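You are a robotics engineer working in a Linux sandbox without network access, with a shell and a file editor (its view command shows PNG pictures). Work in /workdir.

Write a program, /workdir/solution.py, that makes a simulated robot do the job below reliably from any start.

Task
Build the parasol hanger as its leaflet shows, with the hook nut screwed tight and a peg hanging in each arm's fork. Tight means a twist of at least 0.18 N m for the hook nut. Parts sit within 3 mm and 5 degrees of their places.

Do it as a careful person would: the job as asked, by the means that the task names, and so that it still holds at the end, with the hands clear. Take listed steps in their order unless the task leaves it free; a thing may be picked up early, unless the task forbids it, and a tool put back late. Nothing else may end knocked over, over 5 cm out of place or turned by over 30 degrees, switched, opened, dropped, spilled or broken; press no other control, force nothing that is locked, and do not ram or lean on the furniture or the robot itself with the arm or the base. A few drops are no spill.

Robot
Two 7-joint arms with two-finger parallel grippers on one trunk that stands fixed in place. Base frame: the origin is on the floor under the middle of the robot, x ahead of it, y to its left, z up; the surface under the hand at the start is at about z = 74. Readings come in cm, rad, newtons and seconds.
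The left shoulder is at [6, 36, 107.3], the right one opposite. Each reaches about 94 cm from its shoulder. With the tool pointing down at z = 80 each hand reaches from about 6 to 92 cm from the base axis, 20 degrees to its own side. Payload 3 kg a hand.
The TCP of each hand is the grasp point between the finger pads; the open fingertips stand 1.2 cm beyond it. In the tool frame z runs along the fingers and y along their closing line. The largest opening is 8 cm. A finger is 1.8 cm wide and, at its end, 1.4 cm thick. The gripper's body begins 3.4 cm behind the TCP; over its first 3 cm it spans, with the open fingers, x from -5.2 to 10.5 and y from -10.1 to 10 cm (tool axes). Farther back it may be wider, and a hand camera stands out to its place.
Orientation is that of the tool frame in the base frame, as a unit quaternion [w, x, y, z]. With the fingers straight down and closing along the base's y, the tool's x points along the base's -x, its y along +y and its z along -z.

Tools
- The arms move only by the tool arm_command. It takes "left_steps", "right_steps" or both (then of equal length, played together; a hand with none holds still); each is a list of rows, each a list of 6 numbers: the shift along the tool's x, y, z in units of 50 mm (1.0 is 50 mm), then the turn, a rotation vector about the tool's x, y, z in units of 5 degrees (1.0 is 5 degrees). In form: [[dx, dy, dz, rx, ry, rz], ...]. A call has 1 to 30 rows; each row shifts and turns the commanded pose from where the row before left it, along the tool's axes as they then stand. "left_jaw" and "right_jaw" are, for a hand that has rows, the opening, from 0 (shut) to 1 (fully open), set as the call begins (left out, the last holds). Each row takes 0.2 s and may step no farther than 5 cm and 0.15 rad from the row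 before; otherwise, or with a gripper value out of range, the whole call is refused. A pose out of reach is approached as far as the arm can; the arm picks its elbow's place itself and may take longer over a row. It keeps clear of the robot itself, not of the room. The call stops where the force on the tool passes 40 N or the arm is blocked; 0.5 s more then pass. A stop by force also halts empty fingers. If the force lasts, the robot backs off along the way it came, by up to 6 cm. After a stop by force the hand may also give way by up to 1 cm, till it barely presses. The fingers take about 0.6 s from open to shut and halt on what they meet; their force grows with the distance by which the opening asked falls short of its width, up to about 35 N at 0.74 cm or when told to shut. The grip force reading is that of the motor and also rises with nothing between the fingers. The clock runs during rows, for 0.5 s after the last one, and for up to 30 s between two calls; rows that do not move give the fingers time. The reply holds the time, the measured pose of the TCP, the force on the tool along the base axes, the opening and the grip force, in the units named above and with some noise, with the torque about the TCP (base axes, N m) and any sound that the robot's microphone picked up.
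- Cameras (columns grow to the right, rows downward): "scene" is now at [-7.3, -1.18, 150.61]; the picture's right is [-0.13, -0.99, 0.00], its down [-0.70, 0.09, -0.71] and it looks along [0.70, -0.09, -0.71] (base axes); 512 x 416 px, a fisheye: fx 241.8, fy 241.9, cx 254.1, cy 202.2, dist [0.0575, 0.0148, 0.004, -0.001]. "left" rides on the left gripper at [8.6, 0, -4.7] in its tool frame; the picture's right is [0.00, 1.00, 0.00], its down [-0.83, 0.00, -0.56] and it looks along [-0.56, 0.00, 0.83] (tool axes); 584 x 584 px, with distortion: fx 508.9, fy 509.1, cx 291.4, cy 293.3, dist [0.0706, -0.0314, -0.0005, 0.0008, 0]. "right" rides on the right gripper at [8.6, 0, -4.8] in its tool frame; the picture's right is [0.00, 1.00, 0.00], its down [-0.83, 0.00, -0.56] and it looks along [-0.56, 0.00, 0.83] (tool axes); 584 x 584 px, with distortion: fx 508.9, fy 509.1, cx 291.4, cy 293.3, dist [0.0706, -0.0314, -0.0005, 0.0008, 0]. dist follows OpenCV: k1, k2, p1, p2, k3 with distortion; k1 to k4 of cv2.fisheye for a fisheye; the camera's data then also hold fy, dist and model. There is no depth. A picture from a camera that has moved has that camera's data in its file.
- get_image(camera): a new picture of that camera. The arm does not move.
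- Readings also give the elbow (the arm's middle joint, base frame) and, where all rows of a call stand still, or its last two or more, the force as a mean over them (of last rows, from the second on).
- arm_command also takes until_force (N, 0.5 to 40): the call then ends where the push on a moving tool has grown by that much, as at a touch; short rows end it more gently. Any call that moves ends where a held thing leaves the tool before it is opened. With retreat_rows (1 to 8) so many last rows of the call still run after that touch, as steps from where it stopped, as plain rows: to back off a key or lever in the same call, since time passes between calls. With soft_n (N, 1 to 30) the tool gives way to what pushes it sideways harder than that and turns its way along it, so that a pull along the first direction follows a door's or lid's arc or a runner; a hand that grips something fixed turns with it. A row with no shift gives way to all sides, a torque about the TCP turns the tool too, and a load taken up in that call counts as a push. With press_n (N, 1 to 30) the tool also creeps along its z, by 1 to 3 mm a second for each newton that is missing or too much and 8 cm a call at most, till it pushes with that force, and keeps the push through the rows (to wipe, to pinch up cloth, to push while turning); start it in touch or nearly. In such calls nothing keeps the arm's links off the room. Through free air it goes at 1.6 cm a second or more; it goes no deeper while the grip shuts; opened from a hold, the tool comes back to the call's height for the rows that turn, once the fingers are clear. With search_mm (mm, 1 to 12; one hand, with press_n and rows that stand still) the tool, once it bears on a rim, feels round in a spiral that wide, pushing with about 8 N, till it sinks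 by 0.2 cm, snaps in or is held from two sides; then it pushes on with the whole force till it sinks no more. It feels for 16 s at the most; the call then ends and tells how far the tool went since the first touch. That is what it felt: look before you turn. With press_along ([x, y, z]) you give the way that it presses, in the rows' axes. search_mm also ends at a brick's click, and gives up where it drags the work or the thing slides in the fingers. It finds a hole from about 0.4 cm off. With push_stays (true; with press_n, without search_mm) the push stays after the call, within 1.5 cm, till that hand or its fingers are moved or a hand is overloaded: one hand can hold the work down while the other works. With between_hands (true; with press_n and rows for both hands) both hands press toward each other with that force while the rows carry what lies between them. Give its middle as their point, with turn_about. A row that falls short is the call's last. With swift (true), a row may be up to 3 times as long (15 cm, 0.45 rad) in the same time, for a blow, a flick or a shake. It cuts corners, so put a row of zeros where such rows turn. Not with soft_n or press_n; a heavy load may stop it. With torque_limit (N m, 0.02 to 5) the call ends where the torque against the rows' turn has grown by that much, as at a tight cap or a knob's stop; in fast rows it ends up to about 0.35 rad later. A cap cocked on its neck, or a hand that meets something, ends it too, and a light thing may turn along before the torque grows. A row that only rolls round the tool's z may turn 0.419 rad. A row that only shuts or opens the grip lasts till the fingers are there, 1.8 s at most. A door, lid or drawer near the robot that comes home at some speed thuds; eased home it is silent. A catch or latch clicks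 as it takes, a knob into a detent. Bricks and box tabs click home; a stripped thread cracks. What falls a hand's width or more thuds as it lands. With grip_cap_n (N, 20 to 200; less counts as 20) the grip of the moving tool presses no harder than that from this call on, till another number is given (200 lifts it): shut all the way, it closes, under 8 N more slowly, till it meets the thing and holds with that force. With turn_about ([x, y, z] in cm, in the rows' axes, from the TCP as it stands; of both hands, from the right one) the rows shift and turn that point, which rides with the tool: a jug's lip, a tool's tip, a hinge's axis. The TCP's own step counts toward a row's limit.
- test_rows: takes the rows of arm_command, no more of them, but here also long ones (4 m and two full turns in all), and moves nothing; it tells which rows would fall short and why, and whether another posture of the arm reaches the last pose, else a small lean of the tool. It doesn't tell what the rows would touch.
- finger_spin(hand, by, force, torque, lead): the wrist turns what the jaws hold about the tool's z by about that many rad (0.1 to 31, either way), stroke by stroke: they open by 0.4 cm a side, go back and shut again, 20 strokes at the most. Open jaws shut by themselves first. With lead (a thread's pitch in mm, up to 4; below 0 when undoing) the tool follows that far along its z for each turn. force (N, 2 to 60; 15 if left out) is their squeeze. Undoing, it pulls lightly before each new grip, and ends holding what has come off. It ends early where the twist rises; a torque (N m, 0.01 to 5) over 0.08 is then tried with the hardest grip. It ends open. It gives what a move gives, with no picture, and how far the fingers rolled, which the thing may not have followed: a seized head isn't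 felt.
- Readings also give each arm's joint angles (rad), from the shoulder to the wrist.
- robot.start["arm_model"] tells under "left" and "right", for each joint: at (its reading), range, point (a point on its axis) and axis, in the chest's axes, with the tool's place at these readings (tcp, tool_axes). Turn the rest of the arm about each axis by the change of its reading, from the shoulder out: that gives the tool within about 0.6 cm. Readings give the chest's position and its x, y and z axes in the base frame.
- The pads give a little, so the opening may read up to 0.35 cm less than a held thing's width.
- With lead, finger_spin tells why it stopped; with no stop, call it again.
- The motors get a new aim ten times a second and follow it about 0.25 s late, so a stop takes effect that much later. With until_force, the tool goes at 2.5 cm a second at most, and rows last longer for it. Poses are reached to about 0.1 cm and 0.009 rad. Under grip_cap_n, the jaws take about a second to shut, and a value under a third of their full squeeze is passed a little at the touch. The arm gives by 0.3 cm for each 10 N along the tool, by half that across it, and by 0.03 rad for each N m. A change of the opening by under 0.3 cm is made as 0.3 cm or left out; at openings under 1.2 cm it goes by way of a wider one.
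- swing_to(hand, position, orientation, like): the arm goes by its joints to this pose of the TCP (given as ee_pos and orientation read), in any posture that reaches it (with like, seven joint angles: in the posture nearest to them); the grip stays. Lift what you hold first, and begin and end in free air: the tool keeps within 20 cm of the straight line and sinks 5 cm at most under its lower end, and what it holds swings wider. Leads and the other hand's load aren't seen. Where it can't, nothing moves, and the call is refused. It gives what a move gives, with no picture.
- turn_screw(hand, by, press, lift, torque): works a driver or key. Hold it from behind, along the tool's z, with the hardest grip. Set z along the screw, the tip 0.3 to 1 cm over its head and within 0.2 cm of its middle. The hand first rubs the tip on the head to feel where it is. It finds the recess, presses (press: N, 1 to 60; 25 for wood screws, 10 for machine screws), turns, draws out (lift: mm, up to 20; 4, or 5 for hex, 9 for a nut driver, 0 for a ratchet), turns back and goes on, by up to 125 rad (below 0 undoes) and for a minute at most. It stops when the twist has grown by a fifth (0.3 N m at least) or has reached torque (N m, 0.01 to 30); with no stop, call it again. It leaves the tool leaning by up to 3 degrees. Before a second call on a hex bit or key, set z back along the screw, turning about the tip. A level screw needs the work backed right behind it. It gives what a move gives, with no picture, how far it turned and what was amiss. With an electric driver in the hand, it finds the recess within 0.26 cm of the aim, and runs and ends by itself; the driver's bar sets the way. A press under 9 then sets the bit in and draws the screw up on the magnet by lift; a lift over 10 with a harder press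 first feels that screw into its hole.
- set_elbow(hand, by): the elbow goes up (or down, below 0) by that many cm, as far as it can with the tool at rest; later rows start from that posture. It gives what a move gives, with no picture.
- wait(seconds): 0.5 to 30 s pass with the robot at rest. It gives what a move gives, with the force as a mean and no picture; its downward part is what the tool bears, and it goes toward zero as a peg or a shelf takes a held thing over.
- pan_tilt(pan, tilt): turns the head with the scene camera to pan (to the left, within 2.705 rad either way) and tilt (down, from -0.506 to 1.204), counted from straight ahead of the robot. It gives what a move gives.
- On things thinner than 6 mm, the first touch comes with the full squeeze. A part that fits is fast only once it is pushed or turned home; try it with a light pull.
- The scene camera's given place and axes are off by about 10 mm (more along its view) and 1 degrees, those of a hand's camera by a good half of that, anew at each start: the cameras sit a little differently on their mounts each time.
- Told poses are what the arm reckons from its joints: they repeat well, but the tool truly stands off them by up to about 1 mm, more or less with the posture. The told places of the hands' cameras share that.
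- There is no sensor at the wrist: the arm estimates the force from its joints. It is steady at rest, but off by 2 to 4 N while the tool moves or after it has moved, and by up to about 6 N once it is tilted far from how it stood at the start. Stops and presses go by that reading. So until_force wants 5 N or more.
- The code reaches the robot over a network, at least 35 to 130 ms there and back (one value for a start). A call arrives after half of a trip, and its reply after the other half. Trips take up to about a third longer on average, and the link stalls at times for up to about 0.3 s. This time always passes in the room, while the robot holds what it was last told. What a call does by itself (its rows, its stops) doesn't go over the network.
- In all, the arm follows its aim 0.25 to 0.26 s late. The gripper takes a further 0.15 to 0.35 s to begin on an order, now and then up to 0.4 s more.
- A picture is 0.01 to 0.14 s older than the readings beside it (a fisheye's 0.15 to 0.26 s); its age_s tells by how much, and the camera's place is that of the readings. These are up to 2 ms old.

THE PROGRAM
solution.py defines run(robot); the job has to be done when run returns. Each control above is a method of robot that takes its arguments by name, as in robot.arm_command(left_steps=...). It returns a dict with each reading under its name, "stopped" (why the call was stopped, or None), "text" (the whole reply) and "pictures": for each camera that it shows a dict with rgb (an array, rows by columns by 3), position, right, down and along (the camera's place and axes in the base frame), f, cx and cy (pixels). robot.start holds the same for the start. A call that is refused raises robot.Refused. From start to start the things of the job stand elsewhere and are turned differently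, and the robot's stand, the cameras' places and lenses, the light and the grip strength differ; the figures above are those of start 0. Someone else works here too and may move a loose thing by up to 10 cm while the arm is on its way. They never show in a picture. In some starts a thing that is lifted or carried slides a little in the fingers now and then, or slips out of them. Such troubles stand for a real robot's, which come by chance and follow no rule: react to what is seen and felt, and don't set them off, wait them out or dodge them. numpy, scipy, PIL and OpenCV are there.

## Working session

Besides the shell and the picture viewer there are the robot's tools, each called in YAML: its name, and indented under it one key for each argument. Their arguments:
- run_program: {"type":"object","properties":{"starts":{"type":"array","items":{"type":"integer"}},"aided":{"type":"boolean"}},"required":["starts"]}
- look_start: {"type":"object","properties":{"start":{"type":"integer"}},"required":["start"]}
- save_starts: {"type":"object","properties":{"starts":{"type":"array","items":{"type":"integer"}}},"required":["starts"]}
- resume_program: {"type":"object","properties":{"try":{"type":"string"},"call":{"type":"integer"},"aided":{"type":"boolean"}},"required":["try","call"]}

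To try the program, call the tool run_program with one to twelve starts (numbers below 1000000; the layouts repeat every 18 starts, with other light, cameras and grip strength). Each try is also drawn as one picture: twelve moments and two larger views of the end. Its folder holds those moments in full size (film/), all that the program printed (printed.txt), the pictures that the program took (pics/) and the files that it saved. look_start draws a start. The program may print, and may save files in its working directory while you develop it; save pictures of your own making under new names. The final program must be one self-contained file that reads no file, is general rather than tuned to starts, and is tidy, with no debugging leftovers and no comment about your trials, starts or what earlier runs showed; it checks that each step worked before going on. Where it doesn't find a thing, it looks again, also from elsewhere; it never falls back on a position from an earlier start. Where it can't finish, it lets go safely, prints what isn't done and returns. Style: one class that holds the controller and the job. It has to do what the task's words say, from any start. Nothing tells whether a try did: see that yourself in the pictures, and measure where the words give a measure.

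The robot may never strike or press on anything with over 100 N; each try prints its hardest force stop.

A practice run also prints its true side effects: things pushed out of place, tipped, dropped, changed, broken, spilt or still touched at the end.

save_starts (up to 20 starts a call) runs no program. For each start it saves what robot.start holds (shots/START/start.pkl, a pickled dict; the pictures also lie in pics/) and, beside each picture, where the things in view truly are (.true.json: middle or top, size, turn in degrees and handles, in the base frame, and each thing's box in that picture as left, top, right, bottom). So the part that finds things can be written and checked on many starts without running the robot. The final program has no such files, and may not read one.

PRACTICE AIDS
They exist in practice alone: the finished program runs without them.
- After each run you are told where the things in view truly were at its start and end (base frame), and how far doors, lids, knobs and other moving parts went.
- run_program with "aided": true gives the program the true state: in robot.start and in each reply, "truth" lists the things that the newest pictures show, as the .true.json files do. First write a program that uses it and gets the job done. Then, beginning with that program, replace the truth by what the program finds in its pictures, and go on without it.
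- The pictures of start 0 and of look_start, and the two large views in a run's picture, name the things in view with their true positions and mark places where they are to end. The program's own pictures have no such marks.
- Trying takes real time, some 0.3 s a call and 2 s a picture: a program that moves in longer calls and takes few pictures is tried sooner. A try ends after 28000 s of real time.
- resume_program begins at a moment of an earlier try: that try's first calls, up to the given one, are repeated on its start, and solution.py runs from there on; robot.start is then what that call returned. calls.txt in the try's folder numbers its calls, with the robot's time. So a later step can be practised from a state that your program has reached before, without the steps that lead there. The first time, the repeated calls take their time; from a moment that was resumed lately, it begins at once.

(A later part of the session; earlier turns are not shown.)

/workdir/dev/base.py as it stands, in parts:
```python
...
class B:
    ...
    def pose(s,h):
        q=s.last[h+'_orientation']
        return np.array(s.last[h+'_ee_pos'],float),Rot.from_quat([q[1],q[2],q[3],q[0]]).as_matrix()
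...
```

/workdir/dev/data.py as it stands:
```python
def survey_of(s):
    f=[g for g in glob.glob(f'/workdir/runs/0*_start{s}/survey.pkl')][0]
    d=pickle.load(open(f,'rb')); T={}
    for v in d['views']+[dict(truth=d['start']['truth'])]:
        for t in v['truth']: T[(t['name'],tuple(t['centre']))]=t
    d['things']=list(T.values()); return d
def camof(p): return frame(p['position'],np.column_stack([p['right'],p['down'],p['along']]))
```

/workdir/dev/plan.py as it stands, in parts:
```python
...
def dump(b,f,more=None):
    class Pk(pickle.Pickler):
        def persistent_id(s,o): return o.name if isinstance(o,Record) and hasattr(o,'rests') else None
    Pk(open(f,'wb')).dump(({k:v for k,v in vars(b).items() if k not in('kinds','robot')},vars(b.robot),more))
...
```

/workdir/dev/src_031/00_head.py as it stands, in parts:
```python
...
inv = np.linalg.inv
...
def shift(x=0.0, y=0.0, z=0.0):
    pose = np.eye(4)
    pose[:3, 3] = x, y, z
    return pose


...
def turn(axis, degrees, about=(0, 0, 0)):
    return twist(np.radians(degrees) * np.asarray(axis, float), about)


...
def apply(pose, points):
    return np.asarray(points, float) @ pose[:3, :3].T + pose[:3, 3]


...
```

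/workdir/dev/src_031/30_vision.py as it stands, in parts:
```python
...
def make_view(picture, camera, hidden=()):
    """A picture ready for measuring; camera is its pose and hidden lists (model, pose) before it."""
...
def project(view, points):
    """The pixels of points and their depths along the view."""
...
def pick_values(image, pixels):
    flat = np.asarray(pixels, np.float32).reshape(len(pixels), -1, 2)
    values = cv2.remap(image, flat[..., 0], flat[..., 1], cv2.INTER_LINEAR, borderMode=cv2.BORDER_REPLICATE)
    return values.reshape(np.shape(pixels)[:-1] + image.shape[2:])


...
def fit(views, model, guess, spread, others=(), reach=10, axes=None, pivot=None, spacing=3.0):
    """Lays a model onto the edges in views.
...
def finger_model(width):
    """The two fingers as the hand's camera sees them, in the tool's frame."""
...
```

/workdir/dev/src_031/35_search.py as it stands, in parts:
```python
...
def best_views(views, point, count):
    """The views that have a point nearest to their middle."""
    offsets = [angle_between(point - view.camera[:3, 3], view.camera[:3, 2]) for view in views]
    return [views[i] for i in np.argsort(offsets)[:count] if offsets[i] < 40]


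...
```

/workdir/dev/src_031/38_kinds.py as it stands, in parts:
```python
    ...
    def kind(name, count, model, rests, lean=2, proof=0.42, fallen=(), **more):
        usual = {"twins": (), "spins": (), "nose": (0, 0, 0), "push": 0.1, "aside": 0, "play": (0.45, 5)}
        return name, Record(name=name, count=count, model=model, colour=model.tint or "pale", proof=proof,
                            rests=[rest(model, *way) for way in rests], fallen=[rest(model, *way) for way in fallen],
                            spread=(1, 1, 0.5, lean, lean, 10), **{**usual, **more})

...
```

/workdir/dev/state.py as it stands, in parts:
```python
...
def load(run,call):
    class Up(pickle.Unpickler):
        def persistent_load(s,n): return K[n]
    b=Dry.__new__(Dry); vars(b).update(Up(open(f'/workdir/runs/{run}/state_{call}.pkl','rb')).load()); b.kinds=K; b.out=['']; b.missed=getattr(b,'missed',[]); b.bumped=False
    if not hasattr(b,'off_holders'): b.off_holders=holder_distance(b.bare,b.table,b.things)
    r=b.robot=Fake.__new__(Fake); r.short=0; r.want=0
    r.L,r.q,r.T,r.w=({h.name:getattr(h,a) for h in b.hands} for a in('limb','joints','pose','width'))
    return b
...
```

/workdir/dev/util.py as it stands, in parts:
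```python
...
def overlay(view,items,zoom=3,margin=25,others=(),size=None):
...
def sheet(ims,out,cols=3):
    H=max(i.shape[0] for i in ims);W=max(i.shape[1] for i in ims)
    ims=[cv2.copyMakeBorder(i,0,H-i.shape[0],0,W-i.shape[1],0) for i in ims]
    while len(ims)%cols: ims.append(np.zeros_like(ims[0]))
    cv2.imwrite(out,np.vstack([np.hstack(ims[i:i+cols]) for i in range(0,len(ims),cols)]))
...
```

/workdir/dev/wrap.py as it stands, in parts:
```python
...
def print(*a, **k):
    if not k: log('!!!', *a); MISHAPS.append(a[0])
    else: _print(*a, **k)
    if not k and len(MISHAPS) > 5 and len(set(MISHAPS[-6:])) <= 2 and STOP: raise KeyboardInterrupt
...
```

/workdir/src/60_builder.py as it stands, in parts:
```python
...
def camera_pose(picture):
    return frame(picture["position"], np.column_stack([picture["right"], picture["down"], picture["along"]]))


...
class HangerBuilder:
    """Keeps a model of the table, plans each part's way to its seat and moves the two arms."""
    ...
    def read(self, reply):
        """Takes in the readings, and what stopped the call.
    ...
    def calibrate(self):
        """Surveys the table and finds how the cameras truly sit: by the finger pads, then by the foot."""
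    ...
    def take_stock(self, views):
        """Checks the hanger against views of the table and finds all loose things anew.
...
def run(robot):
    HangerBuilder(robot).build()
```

View /workdir/runs/031_start202/film.png

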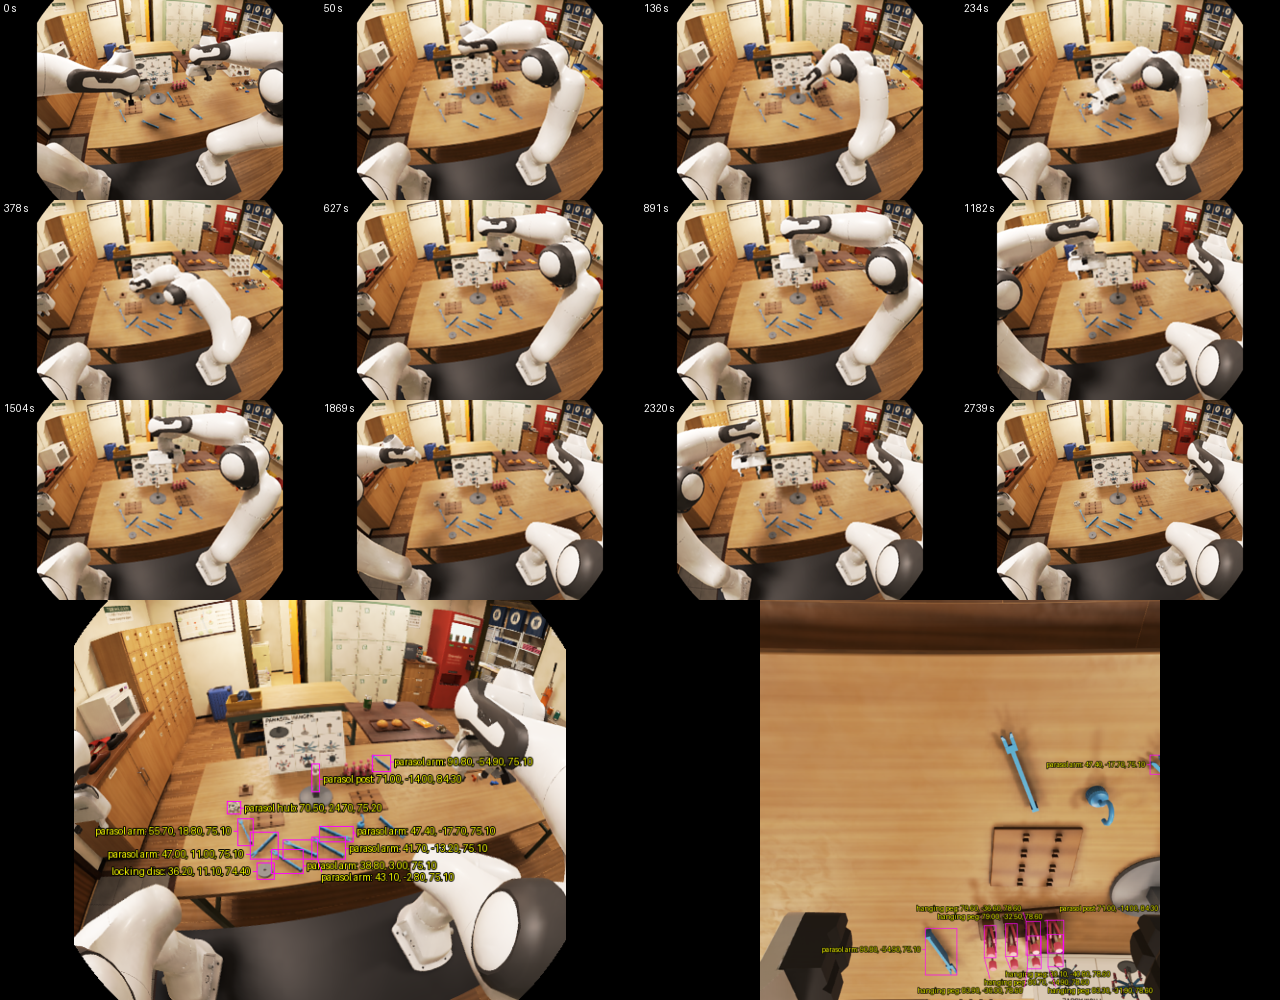

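View /workdir/runs/031_start205/film.png

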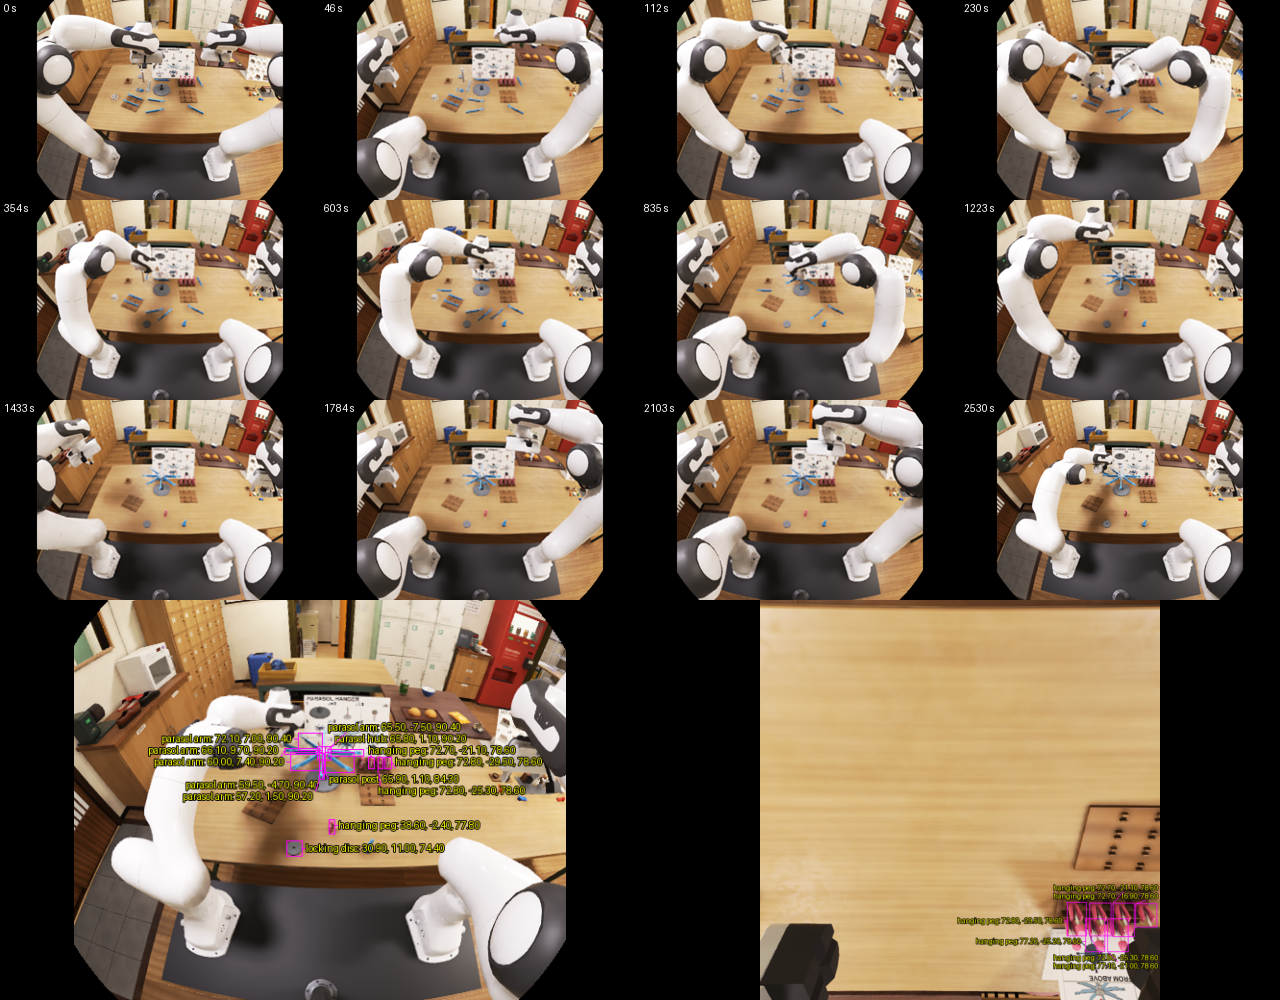

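View /workdir/runs/031_start207/film.png

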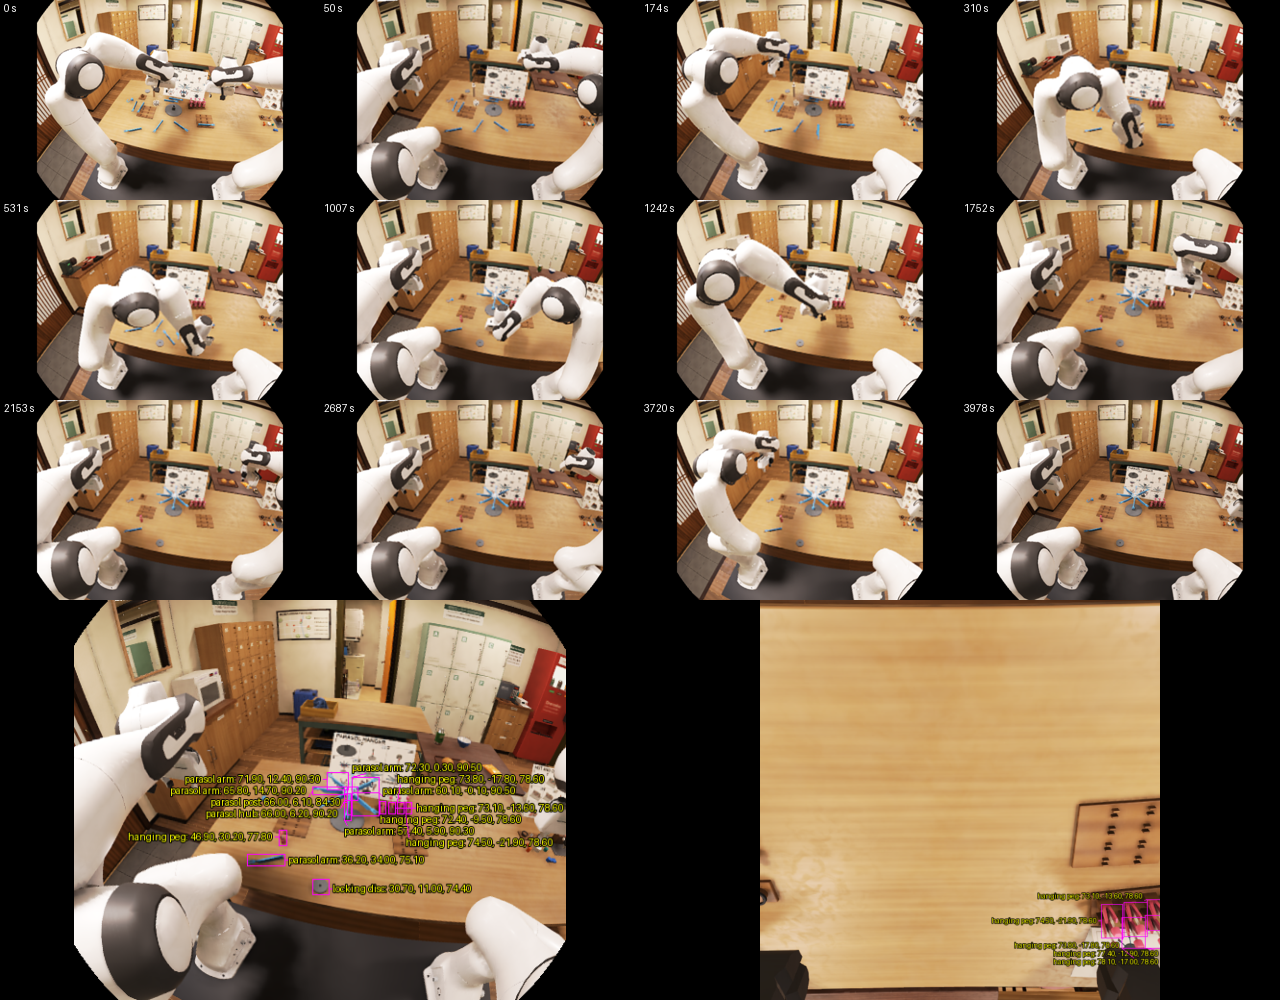

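```bash
cd /workdir; ls runs/031_start207/pics | head -8; cat runs/031_start207/pics/$(ls runs/031_start207/pics | grep json | sed -n 5p); cat dev/util.py; cat dev/state.py; cat dev/plan.py; ls dev
```

```text
000_left.json
000_left.png
000_right.json
000_right.png
000_scene.json
000_scene.png
011_left.json
011_left.png
{"position": [80.11, 39.05, 125.97], "right": [0.0015, -1.0, 0.0012], "down": [-1.0, -0.0015, 0.0017], "along": [-0.0017, -0.0012, -1.0], "f": 508.9, "cx": 291.4, "cy": 293.3, "fy": 509.1, "dist": [0.0706, -0.0314, -0.0005, 0.0008, 0], "model": "radial", "age_s": 0.027}import glob,pickle,sys,time
from itertools import combinations
exec(compile(''.join(open(f).read() for f in sorted(glob.glob('/workdir/src/*.py'))),'/workdir/dev/all.py','exec')); open('/workdir/dev/all.py','w').write(''.join(open(f).read() for f in sorted(glob.glob('/workdir/src/*.py'))))
np.set_printoptions(precision=3,suppress=True,linewidth=170)
def loadview(f,he):
    p=pickle.load(open(f,'rb'))['pic']
    cam=frame(p['position'],np.column_stack([p['right'],p['down'],p['along']]))@shift(*he[3:])@twist(he[:3])
    v=make_view(p,cam); v.raw=p['rgb']; return v
def overlay(view,items,zoom=3,margin=25,others=(),size=None):
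    lines=[outline(view,m,T,others,spacing=4) for m,T in items]; lines=[l for l in lines if l is not None]
    if not lines: return cv2.resize(np.ascontiguousarray(view.raw[::-1,::-1,::-1]),(size or 584,)*2)
    px=np.vstack([l.pixel for l in lines]); lo=np.maximum(px.min(0)-margin,0).astype(int); hi=np.minimum(px.max(0)+margin,584).astype(int)
    if size: zoom=size/max(hi-lo)
    im=cv2.resize(np.ascontiguousarray(view.raw[lo[1]:hi[1],lo[0]:hi[0],::-1]),None,fx=zoom,fy=zoom,interpolation=cv2.INTER_CUBIC)
    for l in lines:
        for p,r in zip(l.pixel,l.rim):
            q=((p-lo+.5)*zoom-.5)*16
            cv2.circle(im,(int(q[0]),int(q[1])),14,(0,0,255) if r else (0,255,0),-1,cv2.LINE_AA,4)
    return np.ascontiguousarray(im[::-1,::-1])
def sheet(ims,out,cols=3):
    H=max(i.shape[0] for i in ims);W=max(i.shape[1] for i in ims)
    ims=[cv2.copyMakeBorder(i,0,H-i.shape[0],0,W-i.shape[1],0) for i in ims]
    while len(ims)%cols: ims.append(np.zeros_like(ims[0]))
    cv2.imwrite(out,np.vstack([np.hstack(ims[i:i+cols]) for i in range(0,len(ims),cols)]))
def measure(build,P,free,views,T,spread,rounds=(8,5,3,2,1.5,1.5),verbose=True):
    """joint fit of dimensions, pose and small per-view corrections"""
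    P=dict(P); n=len(views); m=len(free); E=np.zeros((n,6)); cams=[v.camera.copy() for v in views]
    T0=T; st=np.zeros(6)
    for w in rounds:
        M=build(P); Ms=[build({**P,k:P[k]+.01}) for k in free]
        key=lambda M:np.hstack([M.point,.3*(M.n1+M.n2)])
        trees=[cKDTree(key(x)) for x in Ms]; t0=cKDTree(M.point)
        N=m+6+6*n; H=np.zeros((N,N)); g=np.zeros(N); c=apply(T,M.middle); errs=[]
        for i,v in enumerate(views):
            l=outline(v,M,T,spacing=3)
            if l is None: continue
            off,mer=edge_peaks(v,l,max(w,2.5),M.tint); ch=mer*np.exp(-.5*(off/(.45*w))**2); tot=ch.sum(1)
            e=(ch*off).sum(1)/(tot+1e-9); wt=tot/(tot+.25); errs+=list(e[wt>.6])
            pts=apply(T,l.point); _,d=project(v,pts); fl=apply(inv(v.camera),pts)[:,:2]/d[:,None]
            pull=np.c_[l.normal,-(l.normal*fl).sum(1)]@v.camera[:3,:3].T*(509/d[:,None])
            J=np.zeros((len(pts),N)); idx=t0.query(l.point)[1]
            for k,(x,tr) in enumerate(zip(Ms,trees)):
                j=tr.query(key(M)[idx])[1]; dp=x.point[j]-l.point; t=x.tangent[j]; dp-=t*(dp*t).sum(1)[:,None]
                dp[norm(dp,axis=1)>.04]=0
                J[:,k]=((dp/.01)@T[:3,:3].T*pull).sum(1)
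            Jp=np.c_[pull,np.cross(pts-c,pull)]; J[:,m:m+6]=Jp; J[:,m+6+6*i:m+12+6*i]=-Jp
            H+=J.T@(wt[:,None]*J); g+=J.T@(wt*e)
        pr=np.r_[[1/.1**2]*m,1/np.r_[spread[:3],np.radians(spread[3:])]**2,np.tile([1/.03**2]*3+[1/.001**2]*3,n)]
        x0=np.r_[np.zeros(m),st,E.ravel()]
        dx=np.linalg.solve(H+np.diag(pr),g-pr*x0); C=inv(H+np.diag(pr))
        for k,a in enumerate(free): P[a]+=dx[k]
        st+=dx[m:m+6]; T=shift(*dx[m:m+3])@twist(dx[m+3:m+6],c)@T; E+=dx[m+6:].reshape(n,6)
        for v,c0,e in zip(views,cams,E): v.camera=shift(*e[:3])@twist(e[3:],c)@c0
    if verbose:
        print('rms',np.std(errs).round(2),'mean',np.mean(errs).round(2),' '.join(f'{a}={P[a]:.3f}({np.sqrt(C[k,k]):.3f})' for k,a in enumerate(free)))
        print('pos',T[:3,3],'rot',Rotation.from_matrix(T[:3,:3]).as_euler('xyz',True),'viewcorr max',np.abs(E[:,:3]).max(0))
    return P,T
def dump_of(run):
    return pickle.load(open(f'/workdir/runs/{run}/dump.pkl','rb'))
def view_from(d):
    p=dict(d['pic']); p['rgb']=cv2.imdecode(p['rgb'],1)
    v=make_view(p,d['tool']@d['mount'],[(finger_model(d['width']),inv(d['mount']))]); v.raw=p['rgb']; v.tool=d['tool']; return v
"""helpers to load a run's checkpoint into the dry builder"""
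import sys; A=sys.argv[1:]; sys.argv=sys.argv[:1]; exec(open('/workdir/dev/plan.py').read()); n=0
def load(run,call):
    class Up(pickle.Unpickler):
        def persistent_load(s,n): return K[n]
    b=Dry.__new__(Dry); vars(b).update(Up(open(f'/workdir/runs/{run}/state_{call}.pkl','rb')).load()); b.kinds=K; b.out=['']; b.missed=getattr(b,'missed',[]); b.bumped=False
    if not hasattr(b,'off_holders'): b.off_holders=holder_distance(b.bare,b.table,b.things)
    r=b.robot=Fake.__new__(Fake); r.short=0; r.want=0
    r.L,r.q,r.T,r.w=({h.name:getattr(h,a) for h in b.hands} for a in('limb','joints','pose','width'))
    return b
def why_route(b,h,g):
    sc=b.surroundings(h,h.held); load=apply(inv(h.grip.pose), h.held.kind.model.skin[::2]) if h.held else np.array([(0,0,-2)])
    (q,),(c,)=postures(h.limb,[g]); print(h.name,'from',h.pose[:3,3],'goal',g[:3,3],'z',g[:3,2],'x',g[:3,0],'cost',c,'q',q,'now',h.joints)
    e1=b.exits(h,sc,load,h.pose,h.joints); e2=b.exits(h,sc,load,g,q)
    print(' out',[e[0] for e in e1],'in',[e[0] for e in e2])
    print(' room at in',[round(swing_room(sc,h.limb,e[2],e[2],h.width,load,0),1) for e in e2],'out',[round(swing_room(sc,h.limb,e[2],e[2],h.width,load,0),1) for e in e1])
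    print(' limb',[limb_room(sc,h.limb,e[2][None]).round(1)[0] for e in e2],'tool',[round(tool_room(sc,e[1],h.width),1) for e in e2])
    print(' best swing',max(swing_room(sc,h.limb,a[2],e[2],h.width,load,0) for a in e1 for e in e2))
"""kinematic dry run of the planner on the surveyed layouts"""
__name__='x'; exec(open('dev/det.py').read())
import os
class Fake:
    class Refused(Exception): pass
    def __init__(s,start):
        s.start=start; chest=frame(start['chest position'],np.transpose(start['chest axes']))
        s.L={h:make_limb(start['arm_model'][h],chest) for h in('left','right')}; s.q={h:s.L[h].at.copy() for h in s.L}; s.T={h:s.L[h].tool for h in s.L}; s.w={h:8 for h in s.L}; s.short=0
    def reply(s):
        r=dict(stopped=None,text='',t=0)
        for h in s.L:
            *x,w=Rotation.from_matrix(s.T[h][:3,:3]).as_quat()
            r.update({h+'_orientation':[w,*x],h+'_ee_pos':s.T[h][:3,3],h+'_joint angles':s.q[h],h+'_gripper_width':s.w[h],h+'_force':[0,0,0],h+'_ft_torque':[0,0,0]})
        return r
    def wait(s,**k): return s.reply()
    def swing_to(s,hand,position,orientation,like):
        s.T[hand]=frame(position,Rotation.from_quat([*orientation[1:],orientation[0]]).as_matrix()); s.q[hand]=np.array(like); return s.reply()
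    def arm_command(s,**k):
        for h in s.L:
            for r in k.get(h+'_steps',[]): s.T[h]=s.T[h]@shift(*(5*np.array(r[:3])))@twist(np.radians(5)*np.array(r[3:]))
            if h+'_steps' in k:
                q,ok=solve_joints(s.L[h],s.T[h][None],s.q[h][None],20); s.q[h]=q[0]; s.short+=not ok[0]
            if h+'_jaw' in k: s.w[h]=8*k[h+'_jaw'] or s.want
        return s.reply()
class Dry(HangerBuilder):
    def look(s,h): return Record(camera=h.pose@h.mount)
    def measure(s,t,*a,**k): return Record(pose=t.pose,support=1,count=100,covariance=1e-4*np.eye(6))
    def grasp(s,h,t,g,o): s.robot.want=g.width-.1; return super().grasp(h,t,g,o)
    def measure_load(s,*a): return Record(count=0)
    def tighten(s,h): pass
    def fetch(s,p,seats):
        s.out.append(f"{p.thing.kind.name[:2]}{p.hand.name[0].upper()}{'>' if p.passing else ''}{'~' if apart(p.grip.pose,p.grip.entry)[1]>3 else ''}{p.cost:.0f}{'!' if getattr(p,'doubt',0) else ''}"); return super().fetch(p,seats)
    def set_down(s,h,p): s.out[-1]+='*'; return super().set_down(h,p)
    def take_route(s,h,g,r):
        if g is not s.goal: s.out[-1]+='d'; dump(s,f'/tmp/route{n}.pkl',(h.name,s.goal))
        return super().take_route(h,g,r)
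def dump(b,f,more=None):
    class Pk(pickle.Pickler):
        def persistent_id(s,o): return o.name if isinstance(o,Record) and hasattr(o,'rests') else None
    Pk(open(f,'wb')).dump(({k:v for k,v in vars(b).items() if k not in('kinds','robot')},vars(b.robot),more))
def undump(f):
    class Up(pickle.Unpickler):
        def persistent_load(s,n): return K[n]
    v,r,more=Up(open(f,'rb')).load(); b=Dry.__new__(Dry); vars(b).update(v); b.kinds=K; b.robot=Fake.__new__(Fake); vars(b.robot).update(r); return b,more
for n in map(int,sys.argv[1:]):
    d,V=views_of(n); t=time.time(); b=Dry(Fake(d['start'])); b.out=['']
    b.things=[Record(kind=b.kinds[k],pose=b.grounded(b.kinds[k],p),seat=None,lost=False,misses=0,number=next(b.numbers)) for k,p in pickle.load(open(f'dev/found{n}.pkl','rb'))]; b.bare=bare_ground(V,74.,b.things); b.off_holders=holder_distance(b.bare,74.,b.things)
    try:
        for name in STEPS:
            if name in('post','hub'): b.clear_way()
            while b.of_kind(name,False) and len(b.out)<40: b.add(name)
    except RuntimeError as e:
        dump(b,f'/tmp/fail{n}.pkl',name)
        import traceback; b.out.append(str([f.name+str(f.lineno) for f in traceback.extract_tb(e.__traceback__)][2:]))
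        b.out.append('FAIL '+str(e)+str([t.pose[:3,3].round() for t in b.of_kind(name,False)]))
    print(n,' '.join(b.out),f'{time.time()-t:.0f}s short',b.robot.short,flush=True)
    if os.environ.get('WHY') and 'FAIL' in b.out[-1]:
        for th in b.of_kind(name,False):
            sc=b.scene([th]); print('  ',name,th.pose[:3,3].round(),'head',round(heading(th.pose[:3,0])),'picks',len(b.carrying_picks(th)),'spots',len(b.spots(th,np.eye(4))))
            rows=[]
            for h in b.hands:
                G=th.kind.grips+carrying_grips(th,SKEWS[::3])
                for gi,g in enumerate(G):
                    W=np.array(backed_off([o@th.pose@g.entry for o in [np.eye(4),*LIFT]])); q,c=postures(h.limb,W[:1])
                    if not np.isfinite(c[0]): continue
                    q,ok=solve_joints(h.limb,W,np.tile(q,(5,1)),20)
                    tr=np.array([tool_room(sc,w,g.opening) for w in W]); lr=limb_room(sc,h.limb,q)
                    rows.append((min(tr.min(),lr.min())-5*(not ok.all()),h.name,gi<len(th.kind.grips),round(angle_between(W[0][:3,2],-Z)),round(heading(W[0][:3,0])),tr.round(1),lr.round(1),ok.all()))
            for r in sorted(rows,key=lambda r:-r[0])[:2]: print('      ',*r[1:])
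all.py
bare.py
base.py
blocks.py
build.sh
cal0.py
data.py
det.py
ed.py
err.py
fits.py
found0.pkl
found1.pkl
found10.pkl
found11.pkl
found12.pkl
found13.pkl
found14.pkl
found15.pkl
found16.pkl
found17.pkl
found2.pkl
found3.pkl
found4.pkl
found5.pkl
found6.pkl
found7.pkl
found8.pkl
found9.pkl
he_foot.pkl
hits.py
lg
loads.py
loadshow.py
loadtest.py
m_arm.py
m_fin.py
m_hub.py
m_rest.py
mc.py
mfits.py
mont.py
mounts.pkl
moved.py
ms
pegyaw.py
pics.py
plan.py
refit.py
relerr.py
reload.py
route.py
show.py
slid.py
snags.py
src_015
src_018
src_020
src_024
src_026
src_029
src_030
src_031
src_031pre
state.py
stations.py
t.py
t2.py
tr.py
util.py
why.py
wrap.py
```

```bash
cd /workdir; cat dev/det.py; ls runs/031_start207/pics | grep png | head -16 | tr '\n' ' '; python - <<'EOF'
import cv2,glob,numpy as np
f=[x for x in sorted(glob.glob('/workdir/runs/031_start207/pics/*_left.png'))][1:7]
ims=[cv2.resize(cv2.imread(x),(420,420),interpolation=cv2.INTER_AREA) for x in f]
cv2.imwrite('/workdir/v/a.png',np.vstack([np.hstack(ims[:3]),np.hstack(ims[3:])]))
EOF
```

```text
exec(open('dev/util.py').read()); exec(open('dev/data.py').read())
t=time.time(); K=make_kinds(); print(time.time()-t); MO=pickle.load(open('dev/mounts.pkl','rb')); FM=finger_model(8)
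NAMES={'parasol post':'post','parasol hub':'hub','locking disc':'disc','parasol arm':'arm','hanging peg':'peg','hook nut':'nut'}
COUNT=dict(leaflet=1,foot=1,arm=8,nut=1,peg=8,disc=1,hub=1,post=1)
def views_of(s):
    d=survey_of(s); V=[]
    for v in d['views']:
        if v['name'][0]!='s': continue
        told=MO[s,v['hand'],'told']; mount=MO[s,v['hand']]@told
        w=make_view(v['pic'],camof(v['pic'])@inv(told)@mount,[(FM,inv(mount))]); w.raw=v['pic']['rgb']; V.append(w)
    return d,V
if __name__=='__main__':
  for s in map(int,sys.argv[1:]):
    d,V=views_of(s); known=[]; line=f'{s}:'
    for n,c in COUNT.items():
        t=time.time(); P=search(V,K[n],K[n].rests,c,74.,known) if n!='leaflet' else [find_leaflet(V,K[n].model,74.)]; known+=[Record(kind=K[n],name=n,pose=p) for p in P]
        tr=np.array([a['centre'] for a in d['things'] if NAMES.get(a['name'])==n]); mids=np.array([apply(p,K[n].model.middle) for p in P])
        sup=[fit(best_views(V,m,4),K[n].model,p,K[n].spread,[(k.kind.model,k.pose) for k in known if k.pose is not p],reach=2.5).support for p,m in zip(P,mids)]
        e=norm(tr[:,None]-mids[None],axis=2).min(1).max().round(2) if len(tr) and len(P) else (np.r_[mids[0],heading(P[0][:3,0])].round().astype(int).tolist() if len(P) else None)
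        line+=f' {n[:3]}{"" if len(P)==c else "!!"} {e if np.isscalar(e) else P and P[0][2,2].round(1)}/{min(sup+[1]):.2f}/{time.time()-t:.0f}' if n not in ('leaflet','foot') else ''
    print(line,'rolls',[int(round(np.degrees(np.arctan2(k.pose[2,1],k.pose[2,2])))) for k in known if k.name=='arm' and k.pose[2,2]<.95],flush=True)
    pickle.dump([(k.name,k.pose) for k in known],open(f'dev/found{s}.pkl','wb'))
000_left.png 000_right.png 000_scene.png 011_left.png 016_left.png 019_left.png 024_left.png 028_left.png 035_right.png 040_right.png 044_right.png 049_right.png 052_right.png 058_right.png 061_right.png 070_left.png 
```

View /workdir/v/a.png

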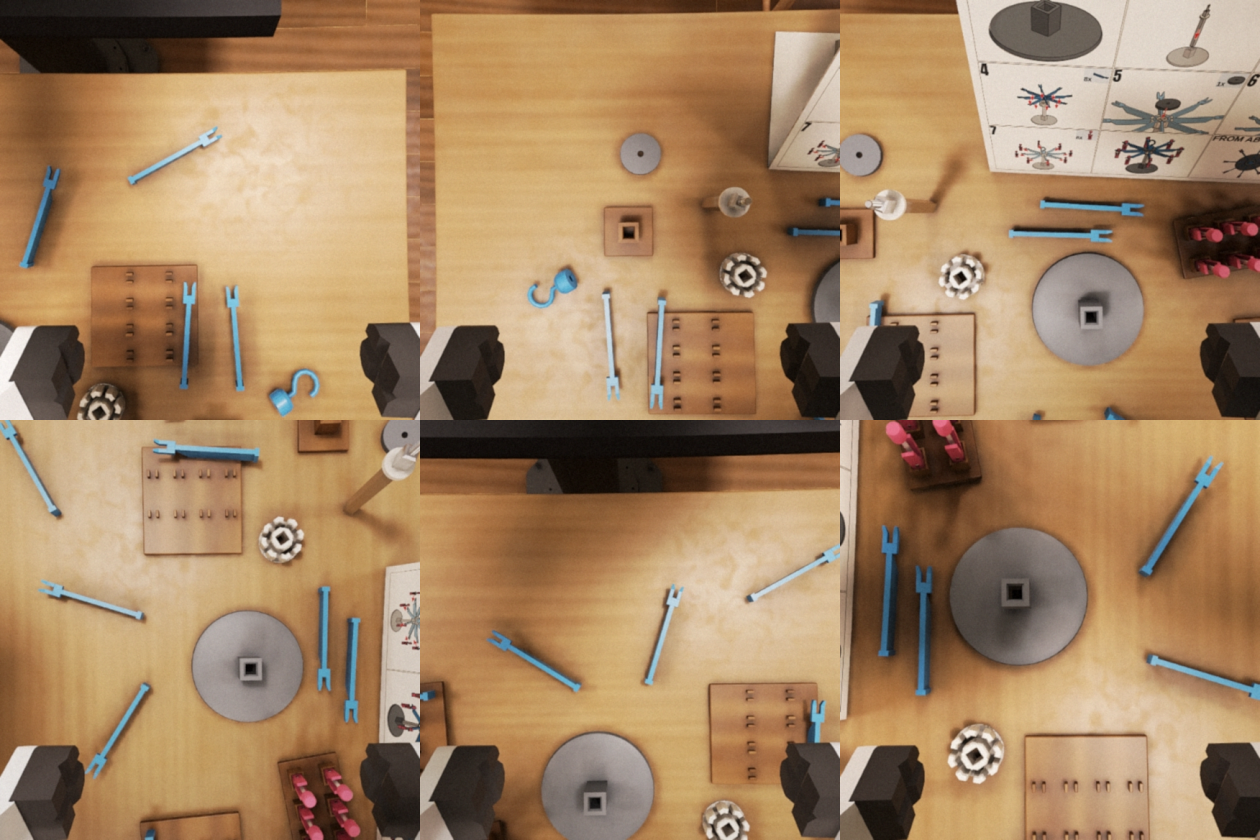

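save_starts:
  starts: [200,202,205,207]

```text
shots/200: start.pkl, pics/000_scene.true.json, pics/000_right.true.json, pics/000_left.true.json
shots/202: start.pkl, pics/000_scene.true.json, pics/000_right.true.json, pics/000_left.true.json
shots/205: start.pkl, pics/000_scene.true.json, pics/000_right.true.json, pics/000_left.true.json
shots/207: start.pkl, pics/000_scene.true.json, pics/000_right.true.json, pics/000_left.true.json
```

```bash
cd /workdir; cat > dev/replay.py <<'EOF'
"""helpers: a builder calibrated on the saved pictures of a plain run"""
import json
exec(open('/workdir/dev/state.py').read())
def pic_files(run): return [f for f in sorted(glob.glob(f'/workdir/runs/{run}/pics/*.png'),key=lambda f:int(os.path.basename(f).split('_')[0])) if not os.path.basename(f).startswith('000_')]
def pic(f): return {**json.load(open(f[:-4]+'.json')),'rgb':cv2.imread(f)[...,::-1].copy()}
class PicRobot(Fake):
    def get_image(s,camera):
        f=s.files.pop(0); assert camera in f,(camera,f); return dict(pictures={camera:pic(f)})
def calibrated(run):
    r=PicRobot(pickle.load(open(f'/workdir/shots/{run.split("start")[1]}/start.pkl','rb'))); r.files=pic_files(run); r.want=0
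    b=HangerBuilder(r); V=b.calibrate(); return b,V
def view_of(b,f,width=8):
    h=b.hands['right' in os.path.basename(f)]; p=pic(f); tool=camera_pose(p)@inv(h.told)
    v=make_view(p,tool@h.mount,[(finger_model(width),inv(h.mount))]); v.raw=p['rgb']; v.hand,v.tool=h,tool; return v
def P(T): return '[%.1f %.1f %.1f|%.0f %.0f %.0f]' % (*T[:3, 3], *Rotation.from_matrix(T[:3, :3]).as_euler('xyz', True))
def stock(b):
    for t in b.things: print('  ',t.kind.name,apply(t.pose,t.kind.model.middle).round(1),P(t.pose),'*' if t.seat else '','lost' if t.lost else '')
def is_survey(f):
    j=json.load(open(f[:-4]+'.json')); return j['position'][2]>124 and j['along'][2]<-0.99
def surveys(run):
    out=[[]]
    for f in pic_files(run):
        if is_survey(f) and not (out[-1] and 'right' in out[-1][-1] and 'left' in f): out[-1].append(f)
        elif out[-1]: out.append([f] if is_survey(f) else [])
    return [o for o in out if o]
EOF
export OMP_NUM_THREADS=1 OPENBLAS_NUM_THREADS=1; cat > /tmp/a.py <<'EOF'
exec(open('/workdir/dev/replay.py').read())
b,V=calibrated('031_start207'); b.take_stock(V); print(b.table); stock(b)
print([(os.path.basename(s[0])[:-4],len(s)) for s in surveys('031_start207')])
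EOF
time python /tmp/a.py
```

```text
1.081228494644165
73.92246197400063
   leaflet [94.2 -2.2 87.2] [84.6 -1.5 73.9|0 0 -4]  
   foot [66.   5.9 76.4] [66.0 5.9 73.9|-0 0 90]  
   arm [47.9 -2.4 75.1] [51.7 3.5 73.9|-1 -1 -123]  
   arm [80.4  5.3 75.1] [81.0 12.3 73.9|0 -0 -94]  
   arm [60.8 35.5 76. ] [67.9 34.9 74.9|0 0 176]  
   arm [76.6  9.6 75. ] [76.9 16.7 73.9|-1 -0 -92]  
   arm [44.5 15.5 75.1] [51.2 13.3 73.9|-1 -0 162]  
   arm [ 52.6 -23.6  76.2] [52.2 -16.5 75.2|5 2 -86]  
   arm [61.5 42.2 75.1] [68.5 42.6 74.0|-1 1 -177]  
   nut [69.1 50.5 75.1] [70.8 47.4 75.6|-99 -10 31]  
   peg [ 73.7 -18.   78.2] [73.7 -18.1 74.4|-0 1 104]  
   peg [76.7 -9.  78.3] [76.7 -9.0 74.5|-0 -0 100]  
   peg [ 78.1 -17.3  78.2] [78.1 -17.3 74.4|-1 0 104]  
   peg [72.3 -9.7 78.3] [72.3 -9.7 74.5|0 -0 99]  
   peg [ 78.8 -21.4  78.4] [78.9 -21.5 74.6|-1 2 99]  
   peg [ 73.  -13.9  78.3] [73.0 -13.8 74.5|-0 -0 99]  
   peg [ 77.3 -13.2  78.3] [77.4 -13.2 74.5|-0 0 99]  
   peg [ 74.4 -22.1  78.4] [74.4 -22.1 74.6|-1 0 99]  
   disc [88.2 37.5 74.4] [88.2 37.5 74.0|2 0 10]  
   hub [71.  23.5 75.1] [71.0 23.5 73.9|0 0 33]  
   post [80.9 28.1 83. ] [80.9 28.0 73.9|-0 -0 -18]  
[('011_left', 10), ('103_left', 10), ('596_left', 10), ('695_left', 10), ('738_left', 10), ('782_left', 10), ('826_left', 10), ('870_left', 10), ('913_left', 10), ('957_left', 10), ('1001_left', 10), ('1044_left', 10), ('1087_left', 10), ('1131_left', 10), ('1175_left', 10), ('1218_left', 10), ('1261_left', 10), ('1305_left', 10), ('1348_left', 10), ('1392_left', 10), ('1435_left', 10), ('1478_left', 10), ('1522_left', 10), ('1565_left', 10), ('1608_left', 10), ('1651_left', 10), ('1695_left', 10), ('1738_left', 10), ('1781_left', 10), ('1824_left', 10), ('1867_left', 10), ('1911_left', 10), ('1953_left',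 10)]
real	1m7.387s
user	1m6.771s
sys	0m0.639s
```

```bash
cd /workdir; export OMP_NUM_THREADS=1 OPENBLAS_NUM_THREADS=1; cat > /tmp/a.py <<'EOF'
exec(open('/workdir/dev/replay.py').read())
b,V=calibrated('031_start207')
pickle.dump({h.name:h.mount for h in b.hands}|{'table':b.table},open('/tmp/cal207.pkl','wb'))
k=b.kinds['arm']; T=shift(36.2,34,b.table)@turn(Z,118)@shift(-7.08)
f=pic_files('031_start207')
ims=[]
for v,ff in zip(V,f):
    if v in best_views(V,apply(T,k.model.middle),4):
        r=fit([v],k.model,T,k.spread); print(ff[-14:],P(r.pose),r.support,r.count)
        v.raw=pic(ff)['rgb']; px=project(v,apply(T,[(x,0,2) for x in range(1,12,2)]))[0]
        print(pick_values(v.rgb,px).round(), pick_values(v.tints['blue'],px).round(2))
        ims.append(overlay(v,[(k.model,r.pose)],size=400)); v.raw=np.uint8(np.dstack([v.tints['blue']*255]*3)); ims.append(overlay(v,[(k.model,r.pose@shift(0,0,0))],size=400))
sheet(ims,'v/a.png',2)
EOF
sed -i 's/if v in best_views(V,apply(T,k.model.middle),4):/if any(v is w for w in best_views(V,apply(T,k.model.middle),4)):/' /tmp/a.py; time python /tmp/a.py
```

```text
1.1165647506713867
s/011_left.png [39.3 27.7 74.3|9 1 118] 0.5206752 152
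[[127. 190. 215.]
 [138. 195. 218.]
 [157. 203. 222.]
 [172. 209. 225.]
 [191. 219. 231.]
 [194. 219. 230.]] [1.   1.   0.77 0.54 0.29 0.23]
s/024_left.png [39.5 27.7 74.0|10 -0 118] 0.5846874 155
[[176. 183. 177.]
 [171. 177. 172.]
 [166. 174. 170.]
 [166. 173. 167.]
 [167. 173. 161.]
 [106. 129. 138.]] [0.01 0.02 0.   0.03 0.   0.5 ]
s/028_left.png [39.8 27.9 73.9|-4 -1 118] 0.28000757 139
[[199. 208. 212.]
 [197. 209. 216.]
 [189. 205. 213.]
 [181. 203. 208.]
 [175. 198. 206.]
 [156. 189. 203.]] [0.   0.02 0.09 0.13 0.22 0.5 ]
real	0m8.322s
user	0m7.899s
sys	0m0.376s
```

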